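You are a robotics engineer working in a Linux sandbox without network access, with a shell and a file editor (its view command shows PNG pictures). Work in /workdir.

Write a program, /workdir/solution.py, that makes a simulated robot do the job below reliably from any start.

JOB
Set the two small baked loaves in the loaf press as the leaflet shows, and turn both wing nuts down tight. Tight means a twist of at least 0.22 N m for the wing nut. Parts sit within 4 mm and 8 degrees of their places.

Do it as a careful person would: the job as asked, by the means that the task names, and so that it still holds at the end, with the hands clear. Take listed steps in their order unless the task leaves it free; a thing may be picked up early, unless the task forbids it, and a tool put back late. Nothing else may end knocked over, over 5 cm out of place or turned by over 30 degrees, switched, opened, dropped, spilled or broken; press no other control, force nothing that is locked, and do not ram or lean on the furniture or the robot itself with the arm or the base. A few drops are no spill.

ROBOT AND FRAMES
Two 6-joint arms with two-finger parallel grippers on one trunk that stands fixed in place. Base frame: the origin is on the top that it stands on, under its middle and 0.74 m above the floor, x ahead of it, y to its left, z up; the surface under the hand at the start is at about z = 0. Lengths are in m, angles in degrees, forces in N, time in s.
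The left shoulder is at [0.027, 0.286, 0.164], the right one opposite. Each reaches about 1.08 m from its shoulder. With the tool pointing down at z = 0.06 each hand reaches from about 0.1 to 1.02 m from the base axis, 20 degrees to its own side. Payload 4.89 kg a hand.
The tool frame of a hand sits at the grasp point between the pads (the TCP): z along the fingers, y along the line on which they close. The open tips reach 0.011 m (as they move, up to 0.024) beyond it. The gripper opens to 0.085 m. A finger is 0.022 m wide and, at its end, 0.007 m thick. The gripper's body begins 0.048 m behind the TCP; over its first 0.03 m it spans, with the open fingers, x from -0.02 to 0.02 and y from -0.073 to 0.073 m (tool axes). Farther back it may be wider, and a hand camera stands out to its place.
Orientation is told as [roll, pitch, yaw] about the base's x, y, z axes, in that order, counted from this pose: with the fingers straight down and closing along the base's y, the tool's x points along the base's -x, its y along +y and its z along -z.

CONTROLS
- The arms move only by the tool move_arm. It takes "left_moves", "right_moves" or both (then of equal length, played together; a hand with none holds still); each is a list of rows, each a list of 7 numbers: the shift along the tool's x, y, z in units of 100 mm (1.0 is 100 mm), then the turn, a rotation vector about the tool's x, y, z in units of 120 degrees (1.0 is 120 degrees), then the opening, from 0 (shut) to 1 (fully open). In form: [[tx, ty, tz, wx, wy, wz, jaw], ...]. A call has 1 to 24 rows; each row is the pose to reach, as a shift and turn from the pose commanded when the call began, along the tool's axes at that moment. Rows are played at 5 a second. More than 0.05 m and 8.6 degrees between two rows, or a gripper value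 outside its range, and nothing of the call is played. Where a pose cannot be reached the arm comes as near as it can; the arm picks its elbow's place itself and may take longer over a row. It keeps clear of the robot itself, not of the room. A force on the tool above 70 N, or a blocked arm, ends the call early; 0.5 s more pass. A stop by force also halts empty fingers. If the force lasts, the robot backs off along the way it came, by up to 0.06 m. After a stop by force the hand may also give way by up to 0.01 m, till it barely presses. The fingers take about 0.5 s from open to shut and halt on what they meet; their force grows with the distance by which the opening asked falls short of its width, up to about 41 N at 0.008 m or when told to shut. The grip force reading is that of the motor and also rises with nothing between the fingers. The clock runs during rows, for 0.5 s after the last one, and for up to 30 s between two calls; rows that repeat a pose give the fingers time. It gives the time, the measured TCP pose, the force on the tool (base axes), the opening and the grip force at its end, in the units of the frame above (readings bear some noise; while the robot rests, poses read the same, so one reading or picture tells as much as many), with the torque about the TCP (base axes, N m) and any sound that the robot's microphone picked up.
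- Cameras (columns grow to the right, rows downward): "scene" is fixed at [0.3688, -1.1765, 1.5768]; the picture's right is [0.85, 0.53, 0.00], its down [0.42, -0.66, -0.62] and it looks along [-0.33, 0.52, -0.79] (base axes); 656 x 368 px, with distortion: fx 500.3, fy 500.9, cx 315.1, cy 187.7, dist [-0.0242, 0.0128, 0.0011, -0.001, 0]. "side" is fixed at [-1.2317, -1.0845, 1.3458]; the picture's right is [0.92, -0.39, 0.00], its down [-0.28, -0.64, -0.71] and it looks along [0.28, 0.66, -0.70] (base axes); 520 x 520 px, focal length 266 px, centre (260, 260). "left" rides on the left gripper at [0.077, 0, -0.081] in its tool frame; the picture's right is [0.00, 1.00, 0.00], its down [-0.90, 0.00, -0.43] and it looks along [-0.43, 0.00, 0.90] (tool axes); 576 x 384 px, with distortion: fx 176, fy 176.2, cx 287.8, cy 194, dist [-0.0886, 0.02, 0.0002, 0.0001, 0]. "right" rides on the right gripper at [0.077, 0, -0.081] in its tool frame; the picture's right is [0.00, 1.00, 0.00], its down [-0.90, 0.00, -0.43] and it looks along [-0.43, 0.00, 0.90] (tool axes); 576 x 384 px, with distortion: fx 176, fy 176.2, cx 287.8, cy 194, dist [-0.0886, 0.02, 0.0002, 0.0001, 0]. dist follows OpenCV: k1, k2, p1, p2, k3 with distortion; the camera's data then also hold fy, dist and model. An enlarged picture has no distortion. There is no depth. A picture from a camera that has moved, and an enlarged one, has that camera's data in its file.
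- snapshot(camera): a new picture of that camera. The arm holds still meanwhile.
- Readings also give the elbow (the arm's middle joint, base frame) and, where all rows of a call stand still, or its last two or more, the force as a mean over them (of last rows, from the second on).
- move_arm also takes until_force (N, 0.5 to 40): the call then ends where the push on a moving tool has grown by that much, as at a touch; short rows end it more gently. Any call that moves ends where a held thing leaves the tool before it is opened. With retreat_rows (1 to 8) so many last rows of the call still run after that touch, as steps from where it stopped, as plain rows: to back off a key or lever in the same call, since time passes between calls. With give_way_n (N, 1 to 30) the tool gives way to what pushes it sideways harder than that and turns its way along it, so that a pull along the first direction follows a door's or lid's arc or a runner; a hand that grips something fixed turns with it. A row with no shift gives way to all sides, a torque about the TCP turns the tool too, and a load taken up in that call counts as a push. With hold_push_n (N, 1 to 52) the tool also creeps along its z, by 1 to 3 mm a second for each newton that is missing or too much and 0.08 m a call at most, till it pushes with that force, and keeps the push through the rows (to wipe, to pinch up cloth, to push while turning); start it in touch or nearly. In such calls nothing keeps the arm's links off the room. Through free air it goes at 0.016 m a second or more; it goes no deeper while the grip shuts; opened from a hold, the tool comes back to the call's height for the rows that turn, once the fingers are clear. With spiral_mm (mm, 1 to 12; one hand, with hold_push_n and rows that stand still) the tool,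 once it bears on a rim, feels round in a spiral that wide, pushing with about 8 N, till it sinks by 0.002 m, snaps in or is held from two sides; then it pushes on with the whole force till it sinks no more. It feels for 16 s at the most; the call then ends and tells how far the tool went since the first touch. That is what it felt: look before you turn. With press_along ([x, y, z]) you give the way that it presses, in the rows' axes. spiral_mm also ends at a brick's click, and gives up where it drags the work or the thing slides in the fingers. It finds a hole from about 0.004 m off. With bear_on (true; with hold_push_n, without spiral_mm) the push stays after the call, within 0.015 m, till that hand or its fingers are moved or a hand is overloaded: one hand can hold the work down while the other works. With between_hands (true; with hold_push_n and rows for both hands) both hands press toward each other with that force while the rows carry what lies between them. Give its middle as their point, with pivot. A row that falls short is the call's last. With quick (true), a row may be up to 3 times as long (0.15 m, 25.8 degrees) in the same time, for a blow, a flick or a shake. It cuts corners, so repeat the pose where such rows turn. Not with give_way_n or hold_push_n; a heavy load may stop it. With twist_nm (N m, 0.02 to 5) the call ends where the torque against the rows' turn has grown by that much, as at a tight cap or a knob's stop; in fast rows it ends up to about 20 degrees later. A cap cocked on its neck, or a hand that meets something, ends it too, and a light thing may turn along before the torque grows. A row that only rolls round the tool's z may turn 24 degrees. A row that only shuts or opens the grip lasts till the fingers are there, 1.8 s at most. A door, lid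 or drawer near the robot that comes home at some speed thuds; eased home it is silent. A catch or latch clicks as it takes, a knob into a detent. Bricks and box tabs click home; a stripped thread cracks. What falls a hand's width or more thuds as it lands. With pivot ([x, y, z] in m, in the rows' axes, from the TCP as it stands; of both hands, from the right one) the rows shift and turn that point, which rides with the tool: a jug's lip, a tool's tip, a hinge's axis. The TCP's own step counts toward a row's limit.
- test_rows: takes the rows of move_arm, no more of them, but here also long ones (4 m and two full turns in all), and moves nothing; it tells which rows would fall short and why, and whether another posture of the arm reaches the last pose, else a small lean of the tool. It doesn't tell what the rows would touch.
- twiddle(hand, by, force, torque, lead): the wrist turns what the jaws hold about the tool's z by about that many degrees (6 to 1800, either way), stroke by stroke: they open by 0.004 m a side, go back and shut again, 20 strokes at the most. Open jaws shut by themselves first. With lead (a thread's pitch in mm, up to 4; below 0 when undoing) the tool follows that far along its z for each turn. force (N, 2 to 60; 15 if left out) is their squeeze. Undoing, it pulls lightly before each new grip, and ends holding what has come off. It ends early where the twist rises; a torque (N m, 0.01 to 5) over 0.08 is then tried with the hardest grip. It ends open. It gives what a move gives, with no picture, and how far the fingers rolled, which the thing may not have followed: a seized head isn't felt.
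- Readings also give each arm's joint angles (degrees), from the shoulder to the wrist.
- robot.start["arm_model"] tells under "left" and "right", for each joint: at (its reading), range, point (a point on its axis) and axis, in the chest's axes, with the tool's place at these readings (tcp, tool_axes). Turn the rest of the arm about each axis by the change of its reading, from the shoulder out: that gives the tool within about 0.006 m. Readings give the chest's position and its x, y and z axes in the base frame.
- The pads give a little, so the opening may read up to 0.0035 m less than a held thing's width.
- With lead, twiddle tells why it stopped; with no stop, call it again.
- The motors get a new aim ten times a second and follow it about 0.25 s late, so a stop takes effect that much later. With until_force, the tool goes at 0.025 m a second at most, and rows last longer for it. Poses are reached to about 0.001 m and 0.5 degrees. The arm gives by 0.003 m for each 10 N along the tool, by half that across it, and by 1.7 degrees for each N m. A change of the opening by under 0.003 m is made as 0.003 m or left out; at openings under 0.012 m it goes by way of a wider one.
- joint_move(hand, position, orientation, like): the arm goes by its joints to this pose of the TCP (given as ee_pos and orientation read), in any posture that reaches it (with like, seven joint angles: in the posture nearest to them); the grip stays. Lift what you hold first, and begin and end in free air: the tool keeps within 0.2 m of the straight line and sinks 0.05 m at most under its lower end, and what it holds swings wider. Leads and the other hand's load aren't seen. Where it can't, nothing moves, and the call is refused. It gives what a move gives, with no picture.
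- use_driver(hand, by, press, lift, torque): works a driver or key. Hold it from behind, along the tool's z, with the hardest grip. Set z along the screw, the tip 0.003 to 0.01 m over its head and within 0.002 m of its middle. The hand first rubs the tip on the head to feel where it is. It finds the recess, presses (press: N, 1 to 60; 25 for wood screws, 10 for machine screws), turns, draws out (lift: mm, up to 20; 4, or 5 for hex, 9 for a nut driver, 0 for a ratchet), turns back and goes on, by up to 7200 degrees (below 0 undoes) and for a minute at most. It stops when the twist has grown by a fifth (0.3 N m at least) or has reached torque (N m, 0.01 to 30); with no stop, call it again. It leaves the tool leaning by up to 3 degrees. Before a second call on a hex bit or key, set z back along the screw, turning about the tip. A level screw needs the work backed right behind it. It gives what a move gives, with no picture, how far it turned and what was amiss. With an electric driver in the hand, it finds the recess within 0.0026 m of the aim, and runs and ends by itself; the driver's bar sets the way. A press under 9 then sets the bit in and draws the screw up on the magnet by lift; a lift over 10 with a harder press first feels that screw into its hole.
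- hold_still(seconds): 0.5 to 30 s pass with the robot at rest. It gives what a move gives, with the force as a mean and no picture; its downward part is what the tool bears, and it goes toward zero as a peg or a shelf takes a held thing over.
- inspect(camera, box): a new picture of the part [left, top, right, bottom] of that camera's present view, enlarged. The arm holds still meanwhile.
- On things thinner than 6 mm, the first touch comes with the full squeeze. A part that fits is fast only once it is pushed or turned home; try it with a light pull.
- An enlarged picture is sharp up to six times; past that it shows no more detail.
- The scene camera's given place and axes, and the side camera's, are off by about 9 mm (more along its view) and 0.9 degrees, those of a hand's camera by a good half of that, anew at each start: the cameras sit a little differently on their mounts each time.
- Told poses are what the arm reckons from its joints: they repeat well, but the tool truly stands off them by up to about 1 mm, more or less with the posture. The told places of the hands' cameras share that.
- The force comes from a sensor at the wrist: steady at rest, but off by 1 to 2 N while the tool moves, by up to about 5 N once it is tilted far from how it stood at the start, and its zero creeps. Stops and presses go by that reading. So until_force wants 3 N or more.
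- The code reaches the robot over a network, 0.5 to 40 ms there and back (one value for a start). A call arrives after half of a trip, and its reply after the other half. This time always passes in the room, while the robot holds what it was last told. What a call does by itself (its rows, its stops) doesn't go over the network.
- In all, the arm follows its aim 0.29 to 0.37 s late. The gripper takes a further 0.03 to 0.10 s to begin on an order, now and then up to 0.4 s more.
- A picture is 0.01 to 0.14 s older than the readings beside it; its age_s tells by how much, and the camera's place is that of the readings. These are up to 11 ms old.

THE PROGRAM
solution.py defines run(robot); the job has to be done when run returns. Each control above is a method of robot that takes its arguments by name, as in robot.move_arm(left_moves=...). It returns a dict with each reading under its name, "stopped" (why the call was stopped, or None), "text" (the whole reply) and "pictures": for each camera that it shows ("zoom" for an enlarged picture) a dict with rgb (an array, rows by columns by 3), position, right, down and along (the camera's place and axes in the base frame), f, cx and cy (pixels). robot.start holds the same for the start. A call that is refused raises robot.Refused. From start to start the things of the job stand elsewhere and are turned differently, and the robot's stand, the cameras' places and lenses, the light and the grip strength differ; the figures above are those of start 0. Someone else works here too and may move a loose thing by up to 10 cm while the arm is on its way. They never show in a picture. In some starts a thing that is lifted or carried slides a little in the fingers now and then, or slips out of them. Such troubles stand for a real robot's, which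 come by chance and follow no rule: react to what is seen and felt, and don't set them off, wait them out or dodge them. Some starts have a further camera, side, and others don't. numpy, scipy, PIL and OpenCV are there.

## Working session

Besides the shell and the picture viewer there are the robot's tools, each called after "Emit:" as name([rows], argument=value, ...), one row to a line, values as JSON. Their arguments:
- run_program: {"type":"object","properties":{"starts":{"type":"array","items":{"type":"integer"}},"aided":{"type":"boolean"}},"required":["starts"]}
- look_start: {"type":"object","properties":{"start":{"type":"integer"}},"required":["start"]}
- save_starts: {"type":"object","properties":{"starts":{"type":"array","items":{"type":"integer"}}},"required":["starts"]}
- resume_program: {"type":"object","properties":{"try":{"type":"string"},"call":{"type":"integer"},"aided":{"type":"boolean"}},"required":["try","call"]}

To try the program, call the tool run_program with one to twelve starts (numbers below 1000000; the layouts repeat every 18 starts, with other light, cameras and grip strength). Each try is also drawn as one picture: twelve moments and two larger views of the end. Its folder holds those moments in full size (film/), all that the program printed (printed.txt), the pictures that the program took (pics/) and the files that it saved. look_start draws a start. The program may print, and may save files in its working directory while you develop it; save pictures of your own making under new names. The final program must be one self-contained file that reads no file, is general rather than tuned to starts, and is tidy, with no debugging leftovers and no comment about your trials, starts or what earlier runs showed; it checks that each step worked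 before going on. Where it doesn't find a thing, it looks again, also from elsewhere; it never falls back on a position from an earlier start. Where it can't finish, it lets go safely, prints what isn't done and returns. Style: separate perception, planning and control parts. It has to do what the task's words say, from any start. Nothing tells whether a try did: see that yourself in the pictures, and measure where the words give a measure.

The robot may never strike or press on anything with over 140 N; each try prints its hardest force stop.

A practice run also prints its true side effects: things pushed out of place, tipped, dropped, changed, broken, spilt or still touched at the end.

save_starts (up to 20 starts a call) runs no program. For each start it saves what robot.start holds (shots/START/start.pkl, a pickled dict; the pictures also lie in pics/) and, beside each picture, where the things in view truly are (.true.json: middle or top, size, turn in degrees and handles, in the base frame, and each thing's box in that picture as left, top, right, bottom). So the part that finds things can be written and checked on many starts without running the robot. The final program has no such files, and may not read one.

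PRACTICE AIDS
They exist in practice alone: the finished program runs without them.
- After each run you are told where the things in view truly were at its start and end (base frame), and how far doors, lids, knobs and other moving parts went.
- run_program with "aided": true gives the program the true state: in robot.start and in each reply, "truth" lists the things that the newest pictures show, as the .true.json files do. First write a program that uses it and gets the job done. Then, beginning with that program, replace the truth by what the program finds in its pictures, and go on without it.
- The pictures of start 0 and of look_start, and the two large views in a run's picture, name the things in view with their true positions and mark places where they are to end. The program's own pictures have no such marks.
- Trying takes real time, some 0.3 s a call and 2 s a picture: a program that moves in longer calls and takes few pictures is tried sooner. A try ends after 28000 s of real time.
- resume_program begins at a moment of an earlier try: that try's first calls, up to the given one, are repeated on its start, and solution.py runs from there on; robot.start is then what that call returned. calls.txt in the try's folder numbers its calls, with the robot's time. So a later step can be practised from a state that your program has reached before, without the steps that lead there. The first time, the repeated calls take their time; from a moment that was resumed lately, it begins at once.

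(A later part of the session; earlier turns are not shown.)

View /workdir/runs/035_start142/film.png

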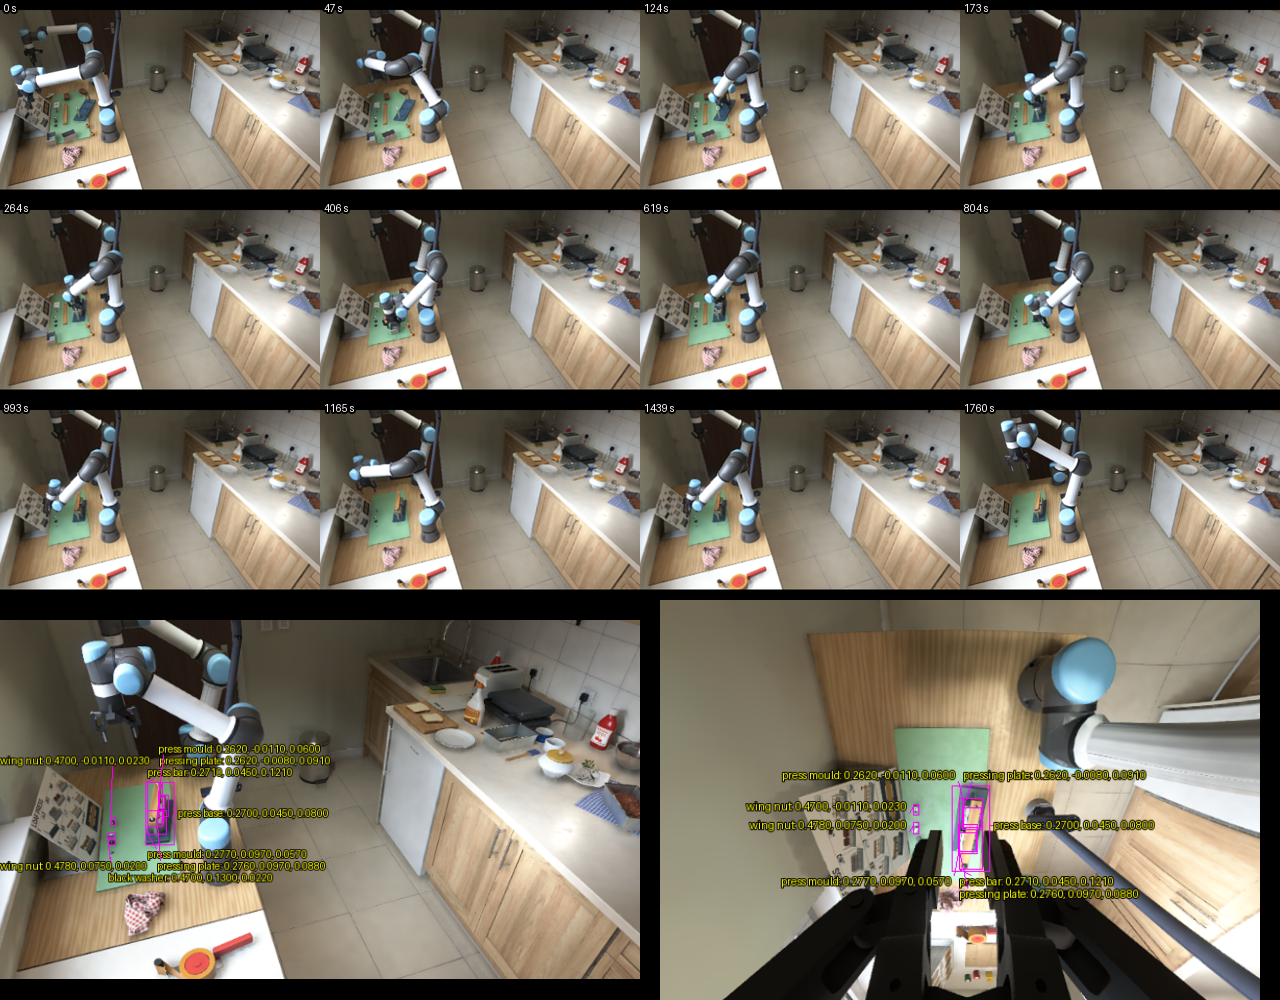

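```bash
cd /workdir; wc -l src/*; sed -n 150,230p runs/035_start142/notes.txt | cut -c1-260
```

```text
   160 src/a_geometry.py
   315 src/b_edges.py
   107 src/c_shapes.py
   150 src/d_kinds.py
   317 src/e_finder.py
    85 src/f_scene.py
   170 src/l_grips.py
    93 src/m_kinematics.py
   109 src/n_room.py
    37 src/o_paths.py
   364 src/p_planner.py
   156 src/s_arms.py
    51 src/t_mover.py
   180 src/u_surveyor.py
   283 src/v_handler.py
   128 src/w_screwing.py
   192 src/x_job.py
  2897 total
  493 #415   fit measure_base base 0.73 seen0.08 d [ 0.3  2.6 -0.1 -0.   0.  -0. ] err[-0.3  2.4  1.2] yaw-0.4 tilt0.2/0
  493 #416   fit _measure_hold mould 0.58 seen0.72 d [-0.  -0.   0.  -0.   0.1  0.1] err[-0.4 -0.1  0.9] yaw-0.2 tilt0.1/3
  493 #416   in hand d [-0.  -0.  -0.   0.1 -0.  -0.1]
  496 #419   fit _measure_hold mould 0.56 seen0.72 d [ 0.   0.   0.1  0.1 -0.   0.1] err[-0.5 -0.   1.8] yaw-0.4 tilt0.5/3
  496 #419   in hand d [ 0.   0.  -0.1 -0.   0.1 -0.1]
  498 #421   feel True left [0.7 0.2 6.8] dF [ 0.1 -0.8 -0.4]
  501 #423   feel True left [-0.1  0.3  6.5] dF [0.4 1.1 2.2]
  504 #425   feel True left [0.4 0.1 4.6] dF [ 0.4 -0.4  2.1]
  506 #427   feel True left [0.8 0.1 6.7] dF [-1.   0.9  1.3]
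  509 #429   feel True left [-0.3 -0.3  4.7] dF [-0.4 -0.7  0.8]
  511 #432   fit _measure_hold mould 0.55 seen0.72 d [-0.   0.1  0.2  0.  -0.1 -0.3] err[-0.2  0.5  1.6] yaw-0.6 tilt0.4/3
  511 #432   in hand d [ 0.1 -0.1 -0.2 -0.1  0.   0.3]
  514 #434   feel True left [0.3 0.1 4.7] dF [0.9 0.5 0.4]
  516 #436   feel True left [ 0.4 -0.8  4.8] dF [-0.2  1.4  1. ]
  519 #438   feel True left [0.3 0.1 4.6] dF [-0.3  0.1  1.7]
  521 #440   feel True left [ 0.9 -0.   6.2] dF [-0.5  0.   0. ]
  524 #442   feel True left [ 0.1 -0.   4.5] dF [-0.2  0.2  2.1]
  526 #444   feel True left [ 0.7 -0.5  6.1] dF [-1.9  3.1  3.3]
  529 #446   feel True left [0.2 0.2 7.2] dF [-0.1  0.2  2.2]
  531 #448   feel True left [-0.   0.5  7.5] dF [ 0.6 -0.2  0.3]
  534 #450   feel True left [0.5 0.5 5. ] dF [-0.8 -0.3  1.5]
  536 #452   feel True left [ 0.6 -0.4  5.1] dF [0.2 2.9 0.3]
  539 #454   feel True left [0.4 2.2 4.2] dF [-0.3 -1.9  1.5]
  541 #456   feel True left [ 1.  -0.2  6.6] dF [-0.8  2.3 -0.2]
  543 #458   feel True left [0.8 1.2 8.1] dF [-0.5  0.   0.4]
  546 #460   feel True left [1.  0.7 9.3] dF [-0.7  0.5  0.1]
  548 #462   feel True left [1.2 1.  8.7] dF [ 0.4 -0.7  2.1]
  551 #464   feel True left [0.7 0.9 8. ] dF [-0.4 -0.5  1.4]
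  553 #466   feel True left [0.8 1.4 6.8] dF [-0.3 -0.4  1.9]
  556 #468   feel True left [-0.1  0.6  5. ] dF [ 1.3 -0.5  0.2]
  558 #470   feel True left [1.8 2.5 6.3] dF [-1.8 -2.7  0.3]
  558 #470 >>> Setback: a mould does not go into its place.
  560 #472 UNLOAD
  571 #478   fit _measure_hold mould 0.55 seen0.72 d [ 0.   0.6 -0.8 -0.  -0.1  0.3] err[1.4 0.4 0.5] yaw-0.2 tilt0.3/2
  571 #478   in hand d [-0.7 -0.   0.7  0.1  0.  -0.3]
  574 #481   fit _measure_hold mould 0.57 seen0.72 d [ 0.1  0.1 -0.3  0.2 -0.2 -0.1] err[0.9 0.5 0.3] yaw-0.3 tilt0.5/2
  574 #481   in hand d [-0.1 -0.1  0.3  0.2 -0.2  0.2]
  577 #483   feel True left [0.6 0.3 2.5] dF [ 0.4 -0.4  1.4]
  588 #494   fit measure_base base 0.64 seen0.57 d [0.9 0.7 0.  0.1 0.2 0.1] err[0.5 0.3 1.3] yaw-0.3 tilt0.1/0
  588 #495   fit measure_host base 0.64 seen0.33 d [-0.   0.2 -0.   0.  -0.  -0. ] err[0.5 0.5 1.2] yaw-0.4 tilt0.1/0
  588 #495 PICK mould left [321.6 286.7  39. ] cost 0.0+0.2+0.4 tilt 15/15 
  594 #499   fit refit mould 0.51 seen1.00 d [ 0.5  1.6 -0.1  0.1 -0.   0.4] err[ 1.1  2.3 -0.1] yaw0.1 tilt0.6/0
  599 #501   feel False left [0.9 0.2 0.2] dF [-0.2 -0.1  0.4]
  600 #503   fit refit mould 0.64 seen0.77 d [ 0.5  1.3 -0.   0.2  0.   0.1] err[ 1.6  3.4 -0.1] yaw0.2 tilt0.8/0
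  600 #503   fit refit mould 0.61 seen0.89 d [-0.1 -0.2 -0.2  0.7 -0.   0. ] err[ 1.5  2.9 -0.3] yaw0.2 tilt1.5/0
  606 #508   held gap 58.0 N 29.1 F [-0.3 -1.  -1.9]
  613 #515   fit measure_base base 0.69 seen0.33 d [-0.1  0.  -0.  -0.   0.1  0.2] err[0.4 0.5 1.2] yaw-0.2 tilt0.1/0
  613 #516   fit _measure_hold mould 0.58 seen0.59 d [ 0.  -1.1  0.3  0.2  1.5 -1.4] err[1.1 0.7 0.4] yaw-1.0 tilt1.1/2
  613 #516   in hand d [ 1.2 -0.2 -0.  -1.8  0.   1. ]
  616 #519   fit _measure_hold mould 0.58 seen0.59 d [ 0.2  0.7 -0.5  0.6 -0.   0.2] err[1.7 1.4 0. ] yaw-1.0 tilt0.5/2
  616 #519   in hand d [-0.8 -0.1  0.4  0.  -0.6 -0.2]
  619 #521   feel True left [-0.1 -0.1  5.2] dF [ 0.1 -0.1  0.5]
  621 #523   feel True left [-0.2 -0.1  5. ] dF [-0.8  1.2  1.3]
  624 #525   feel True left [-0.2  0.   4.9] dF [0.  0.4 0.6]
  626 #527   feel True left [-0.  -0.4  4.6] dF [0.  0.3 1.9]
  629 #529   feel True left [ 0.7 -0.3  4.8] dF [-1.   0.2  1.8]
  631 #532   fit _measure_hold mould 0.60 seen0.68 d [ 0.2  1.7 -0.4  1.7 -0.3  0. ] err[ 1.2  2.7 -0.7] yaw-0.5 tilt2.1/3
  631 #532   in hand d [-2.2  0.1  0.3  0.5 -1.7 -0.8]
  634 #534   feel True left [-0.2  0.6  3.1] dF [ 0.2 -0.4  2.3]
  638 #538   fit finds_seated mould 0.62 seen0.93 d [-0.1 -0.3 -0.9 -0.6  0.1  0.3] err[ 1.7  2.  -3.3] yaw-0.1 tilt0.5/3
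  638 #538   likeness 1.00
  638 #539 PICK loaf left [ 379.6 -194.7   31. ] cost 0.0+1.0+0.8 tilt 30/30 
  646 #543   fit refit loaf 0.70 seen1.00 d [ 0.7 -0.8  0.  -0.   0.2  0.4] err[ 0.3 -0.6 -1. ] yaw-0.2 tilt0.2/0
  650 #545   feel False left [-0.  -0.2  0.5] dF [ 0.2  0.3 -0.6]
  651 #547   fit refit loaf 0.62 seen1.00 d [-0.1  0.   0.2 -0.   0.3  0. ] err[ 0.3 -0.6 -0.8] yaw-0.1 tilt0.5/0
  651 #547   fit refit loaf 0.69 seen1.00 d [-0.1 -0.   0.1 -0.   0.3  0. ] err[ 0.3 -0.6 -0.7] yaw-0.1 tilt0.8/0
  654 #550   likeness 0.97
  655 #552   likeness 0.98
  655 #552   held gap 74.1 N 1.4 F [-1.   2.9 -1.5]
  660 #556   likeness 0.96
  660 #560   fit measure_base base 0.74 seen0.45 d [-0.1 -0.6 -0.1  0.1 -0.2 -0. ] err[ 0.2 -0.2  1.1] yaw-0.4 tilt0.3/0
  660 #561   fit measure_host mould 0.73 seen0.32 d [-0.   0.1  0.  -0.   0.  -0.3] err[ 0.7 -0.2  0.5] yaw-0.9 tilt1.3/0
  663 #564   likeness 0.95
  663 #565   fit measure_host mould 0.72 seen0.32 d [-0.3 -0.1  0.   0.  -0.  -0. ] err[ 0.4 -0.3  0.5] yaw-0.9 tilt1.3/0
  664 #567   likeness 0.96
  668 #568   feel False left [ 0.6 -0.3 -0.4] dF [ 0.1 -0.3 -0.1]
  668 #569   likeness 0.94
  672 #573   fit finds_seated loaf 0.47 seen0.67 d [-2.1 -1.5 -0.2  0.3 -0.4 -1. ] err[-1.8  0.1  0.4] yaw-1.9 tilt1.8/0
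  672 #573   likeness 0.92
  678 #577 PICK loaf right [ 222.3 -234.7   31. ] cost 0.0+0.6+1.0 tilt 30/30 
  683 #581   fit refit loaf 0.72 seen1.00 d [ 0.3  1.1 -0.1 -0.  -0.   0.7] err[-0.4  0.4 -1.2] yaw0.1 tilt0.2/0
```

```bash
cd /workdir; cat src/v_handler.py
```

```text
# ======================================================================================
# Control: taking parts up and putting them in place
# ======================================================================================

def around(kind, T, border):
    """Corners of a box that holds a part and a border round it."""
    low, high = kind.shape.corners.min(0) - border, kind.shape.corners.max(0) + border
    return transform(T, np.array(list(itertools.product(*zip(low, high)))))


class Handler:
    """Takes parts up and sets them into their seats, one at a time."""
    # Where a blocked part is tried, along the camera's sight and across it; distances along it are seen less well.
    PROBES = 1.2 * MM * np.array(sorted(itertools.product(range(-3, 4), range(-2, 3)),
                                        key=lambda cell: np.hypot(cell[0], 1.5 * cell[1])))
    PROBES_PER_PASS = (5, 19)
    # How far the part that carries a seat may be off its record: aside and up in millimetres, and in its yaw.
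    HOST_SPREADS = {BASE.name: (0.6, 0.15, 0.1), MOULD.name: (1.2, 0.15, 0.5), PLATE.name: (0.7, 0.7, 0.5)}

    def __init__(self, mover, surveyor, planner):
        self.mover, self.surveyor, self.planner = mover, surveyor, planner
        self.arms, self.scene = mover.arms, planner.scene
        self.hand = None  # the one that worked last

    def lose(self, thing, why):
        self.scene.lose(thing)
        raise Setback(f"a {thing.kind.name} {why}")

    def refit(self, thing, earlier=()):
        """Takes a close look at a resting part and corrects its pose."""
        view = self.surveyor.look(self.hand, around(thing.kind, thing.pose, 10 * MM))
        hold = thing.resting_belief()
        fit = self.scene.fitted(thing, [view], thing.pose, 4 * MM, hold)
        if fit.score < thing.kind.least_score:
            self.scene.refute(thing)
            raise Setback(f"a {thing.kind.name} is not where it was")
        thing.pose = self.scene.fitted(thing, [view, *earlier], fit.pose, 1.5 * MM, hold).pose if earlier else fit.pose
        return view

    def pick(self, transfer):
        """Takes a part up a little, and returns the weight that the hand then bears."""
        hand, thing, grip, stance = transfer.hand, transfer.thing, transfer.grip, transfer.pick
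        self.hand, thing.pose = hand, thing.pose @ stance.variant

        def tool(height=0.0):
            return moved(self.planner.as_gripped(thing.kind, thing.pose, grip) @ grip.tool, height * stance.up)

        self.mover.park(other(hand))
        self.arms.opening[hand] = stance.opening
        self.mover.travel(hand, stance.above)
        above = self.refit(thing)
        if distance(tool(), stance.tool) > 5 * MM or turn_between(tool(), stance.tool) > 8:
            raise Setback(f"a {thing.kind.name} lies otherwise than was planned for")
        self.arms.go(hand, tool(Planner.PICK_RISE - 0.01))
        if self.mover.feel(hand, tool(1.5 * MM), 6, 5 * MM) and distance(self.arms.aim[hand], tool()) > 4.5 * MM:
            raise Setback(f"the fingers met something on the way to a {thing.kind.name}")
        self.arms.settle(hand)
        self.refit(thing, [above])
        unloaded = self.arms.force(hand)
        self._shut(grip, tool(0.0 if grip.fallen is None else -MM))
        if self.arms.squeeze(hand) < grip.least_squeeze:
            raise Setback(f"the grip is too weak to lift a {thing.kind.name}")
        self.mover.load = Load(hand, thing, inverse(tool()) @ thing.pose, grip, transfer)
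        self._check_hold()
        self.mover.slide(hand, Planner.FIRST_LIFT * EZ, 0.01)
        self._check_hold()
        return (unloaded - self.arms.force(hand))[2]

    def drag(self, drag):
        """Raises one end of the base and sets it down at the end of a trail, where it has to be seen anew."""
        hand, tools = drag.hand, drag.tools
        try:
            if self.pick(drag) < 4:
                raise Setback("the end of the base has not come up")
            if not self.arms.play(hand, straight(self.arms.aim[hand], tools[0], 0.01) + list(tools[1:])):
                drag.thing.pose = drag.trail[-1]
                self.mover.feel(hand, moved(drag.trail[-1] @ drag.grip.tool, -2 * MM * EZ), 7, 3 * MM)
        finally:
            self.mover.load = None
            self.scene.lose(drag.thing)
            self.arms.set_jaws(hand, drag.pick.opening)
        self.mover.slide(hand, Planner.PICK_RISE * EZ, 0.015)
        self.arms.settle(hand)

    def _shut(self, grip, tool):
        """Closes on a soft part just enough to hold it, and on anything else at first gently and then hard."""
        hand = self.hand
        self.arms.go(hand, tool @ shift(z=finger_reach(grip.width) - finger_reach(grip.width + grip.give)))
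        if grip.give:
            self.arms.opening[hand] = grip.width
            self.arms.play(hand, [tool] * 3)
        else:
            for opening in (grip.width + 2 * MM, grip.width - 3 * MM, 0.0):
                self.arms.set_jaws(hand, opening)

    def _look_at_load(self):
        load = self.mover.load
        return self.surveyor.look(load.hand, around(load.thing.kind, load.thing.pose, 8 * MM))

    def _check_hold(self):
        """Makes sure that the jaws are still on the part, and moves its record along with the hand."""
        load = self.mover.load
        thing = load.thing
        thing.pose = self.arms.pose(load.hand) @ load.in_hand
        if load.grip.give:
            held = top_likeness(thing.kind, thing.pose, self._look_at_load()) > 0.35
        elif load.grip.width < 6 * MM:
            held = self._measure_hold(self._look_at_load())
        else:
            held = abs(self.arms.gap(load.hand) - load.grip.width + MM) < 4.5 * MM
        if not held:
            self.mover.load = None
            self.lose(thing, "is not between the fingers")

    def _measure_hold(self, view):
        """Corrects the held part's pose in the hand, also if it has slid. Tells whether it is seen there."""
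        load, tool = self.mover.load, view.tool
        thing, guess = load.thing, tool @ load.in_hand
        firm = belief([1.5 * MM, 0.4 * MM, 0.5 * MM], [1.5, 2, 1.5], tool)
        fit = self.scene.fitted(thing, [view], guess, 2.5 * MM, firm)
        loose = belief([5 * MM, 0.4 * MM, 5 * MM], [2, 8, 2], tool)
        for x, z in ((0, 0), (0, 5), (0, 10), (5, 2), (-5, 2)):
            slid = self.scene.fitted(thing, [view], moved(guess, tool[:3, :3] @ [x * MM, 0, z * MM]), 5 * MM, loose)
            if slid.score > fit.score + (0.2 if slid.pose[2, 3] > guess[2, 3] + 1.5 * MM else 0.06):
                fit = slid
        if fit.score > thing.kind.least_score:
            thing.pose, load.in_hand = fit.pose, inverse(tool) @ fit.pose
        return fit.score > thing.kind.least_score

    def measure_base(self, correct=True):
        """Makes sure in a wide view that the base is still there, and corrects its pose."""
        base = self.scene.base
        view = self.surveyor.look(self.hand, around(BASE, base.pose, 10 * MM), tiles=2)
        hold = belief([1.5 * MM, 1.5 * MM, 0.15 * MM], [0.1, 0.1, 0.5])
        fit = self.scene.fitted(base, [view], base.pose, 3 * MM, hold)
        if fit.score < BASE.least_score:
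            self.lose(base, "is not where it was")
        if correct:
            self.scene.record(base, fit.pose)

    def measure_host(self, seat, view):
        """Corrects the pose of the part that carries a seat, if a close view shows enough of it."""
        aside, up, yaw = self.HOST_SPREADS[seat.host.kind.name]
        hold = belief([aside * MM, aside * MM, up * MM], [0.1, 0.1, yaw])
        fit = self.scene.fitted(seat.host, [view], seat.host.pose, 2.5 * MM, hold)
        if fit.score > seat.host.kind.least_score:
            self.scene.record(seat.host, fit.pose)

    def preview(self, transfer):
        """Measures a seat with the empty hand, from where the hand will stand with the part."""
        hand, seat = transfer.hand, transfer.seat
        self.mover.park(other(hand))
        self.hand, self.arms.opening[hand] = hand, transfer.grip.opening(Planner.RELEASE_SPARE)
        self.mover.travel(hand, transfer.place.above)
        self.measure_base()
        self.measure_host(seat, self.surveyor.look(hand, around(seat.kind, seat.pose, 12 * MM)))

    def _sight(self, seat, planned):
        """Measures the held part and its seat in one view, and returns the grip as it truly is."""
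        load = self.mover.load
        thing = load.thing
        points = np.vstack([around(thing.kind, seat.pose @ seat.variants[0], 12 * MM),
                            around(thing.kind, thing.pose, 8 * MM)])
        view = self.surveyor.look(self.hand, points)
        if not (planned.give or self._measure_hold(view) or seat.host is None):
            raise Setback(f"a {thing.kind.name} is not seen to be held rightly")
        if seat.host is not None and not seat.hidden:
            self.measure_host(seat, view)
        in_hand = unspun(load.in_hand, inverse(planned.tool)) if seat.any_turn else load.in_hand
        return replace(planned, tool=inverse(in_hand))

    def place(self, seat, planned, stance):
        """Brings the held part over a seat, lowers it in and lets it go."""
        hand, thing, hover = self.hand, self.mover.load.thing, seat.entry + (12 * MM if planned.give else 6 * MM)
        try:
            self.mover.travel(hand, stance.above)
        finally:
            self._check_hold()
        if seat.host is not None:
            self.measure_base(correct=not seat.hidden)
        grip = self._sight(seat, planned)
        for count in self.PROBES_PER_PASS:
            self._carry(seat.tool(stance.variant, grip, hover), settle=True)
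            grip = self._sight(seat, planned)
            self._carry(seat.tool(stance.variant, grip, hover))
            if self._insert(seat, seat.tool(stance.variant, grip, seat.release_height(grip)), self.PROBES[:count]):
                break
        else:
            raise Setback(f"a {seat.kind.name} does not go into its place")
        self.arms.set_jaws(hand, grip.opening(Planner.RELEASE_SPARE))
        self.mover.load = None
        sunk = min(0.0, (seat.pose @ stance.variant - thing.pose)[:3, 3] @ stance.up)
        thing.pose = thing.kind.landed(moved(thing.pose, sunk * stance.up))
        self.mover.slide(hand, stance.rise + 0.02 * stance.up, 0.015)
        self.arms.settle(hand)
        if seat.host is not None and not self.finds_seated(seat, thing):
            self.lose(thing, "is not seen in its place")

    def _carry(self, tool, settle=False):
        self.arms.go(self.hand, tool, 0.01)
        if settle:
            self.arms.settle(self.hand)
        self._check_hold()

    def _insert(self, seat, release, probes):
        """Lowers the held part, feeling round for the way in if it is blocked. Tells whether it got in."""
        up = seat.pose[:3, 2]
        ahead = unit(np.cross(release[:3, 1], up))

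        def height():
            return (self.arms.pose(self.hand) - release)[:3, 3] @ up

        for aside in probes @ [ahead, np.cross(up, ahead)]:
            if aside.any():
                self._carry(moved(release, aside + (height() + 2.5 * MM) * up))
            self.mover.feel(self.hand, moved(release, aside - 1.5 * MM * seat.firm * up), 4, 2 * MM)
            self._check_hold()
            if seat.host is None or height() < 2 * MM:
                return True
        return False

    def finds_seated(self, seat, thing):
        """Looks whether a part sits in a seat, and books it there if it does."""
        kind = thing.kind
        upright = [T for T in seat.pose @ kind.symmetries if T[2, 2] > 0]
        seated = min(upright, key=lambda T: turn_between(T, thing.pose))
        if seat.any_turn:
            seated = unspun(seat.pose, thing.pose)
        view = self.surveyor.look(self.hand, around(kind, seated, 15 * MM))
        fit = self.scene.fitted(thing, [view], seated, 3 * MM, belief([1.2 * MM, 1.2 * MM, 0.4 * MM], [0.7, 0.7, 3]))
        if fit.score > kind.least_score and top_likeness(kind, fit.pose, view) > 0.4:
            self.scene.record(thing, fit.pose)
            seat.book(thing)
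        return thing.placed

    def look_into(self, seat, thing):
        """Goes to see, from one side and then from another, whether a lost part has ended in a seat."""
        place, yaw = seat.pose[:3, 3] + seat.entry * EZ, heading(seat.pose[:3, 1] * np.sign(seat.pose[0, 1]))
        self.hand = HANDS[bool(place[1] < 0)]
        for swerve, lean in ((0, 10), (np.copysign(60, -place[1]), 25)):
            if not thing.placed and self.surveyor.stand_over(self.hand, place, yaw + swerve, lean, 0.17):
                self.measure_base()
                self.finds_seated(seat, thing)
        return thing.placed

    def unload(self):
        """Tries once more to bring the held part to the seat that it was taken for, or else puts it down."""
        load = self.mover.load
        self.hand, transfer, load.transfer = load.hand, load.transfer, None
        self.mover.park(other(load.hand))
        grip = replace(load.grip, tool=inverse(load.in_hand))
        seats = [transfer.seat] if transfer and transfer.seat.host is not None else []
        reach = self.mover.router.reach(load.hand, [load.thing])
        for seat in itertools.chain(seats, self.planner.dumps(load.thing)):
            stance = self.planner.leaving(reach, seat, grip)
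            if stance and self.mover.way(load.hand, stance.above, [stance.tool]):
                return self.place(seat, grip, stance)
        self._let_down()

    def _let_down(self):
        """Lowers the held part straight down until it meets something, and leaves it there."""
        load = self.mover.load
        height = transform(load.thing.pose, load.thing.kind.skin)[:, 2].min()
        self.mover.feel(load.hand, moved(self.arms.aim[load.hand], -height * EZ), 4, 5 * MM)
        self._check_hold()
        self.arms.set_jaws(load.hand, load.grip.opening(Planner.RELEASE_SPARE))
        self.mover.load = None
        self.lose(load.thing, "had to be put down where it was")

    def withdraw(self):
        """Frees the working hand after a setback."""
        hand = self.hand
        if hand is None:
            return
        if self.mover.load is None and self.arms.opening[hand] < self.arms.gap(hand) + MM:
            self.arms.set_jaws(hand, self.arms.gap(hand) + 0.012)
        if self.arms.aim[hand][2, 3] < 0.25:
            self.mover.slide(hand, 0.045 * EZ)
        self.arms.settle(hand)
        if self.mover.load:
            self._check_hold()
```

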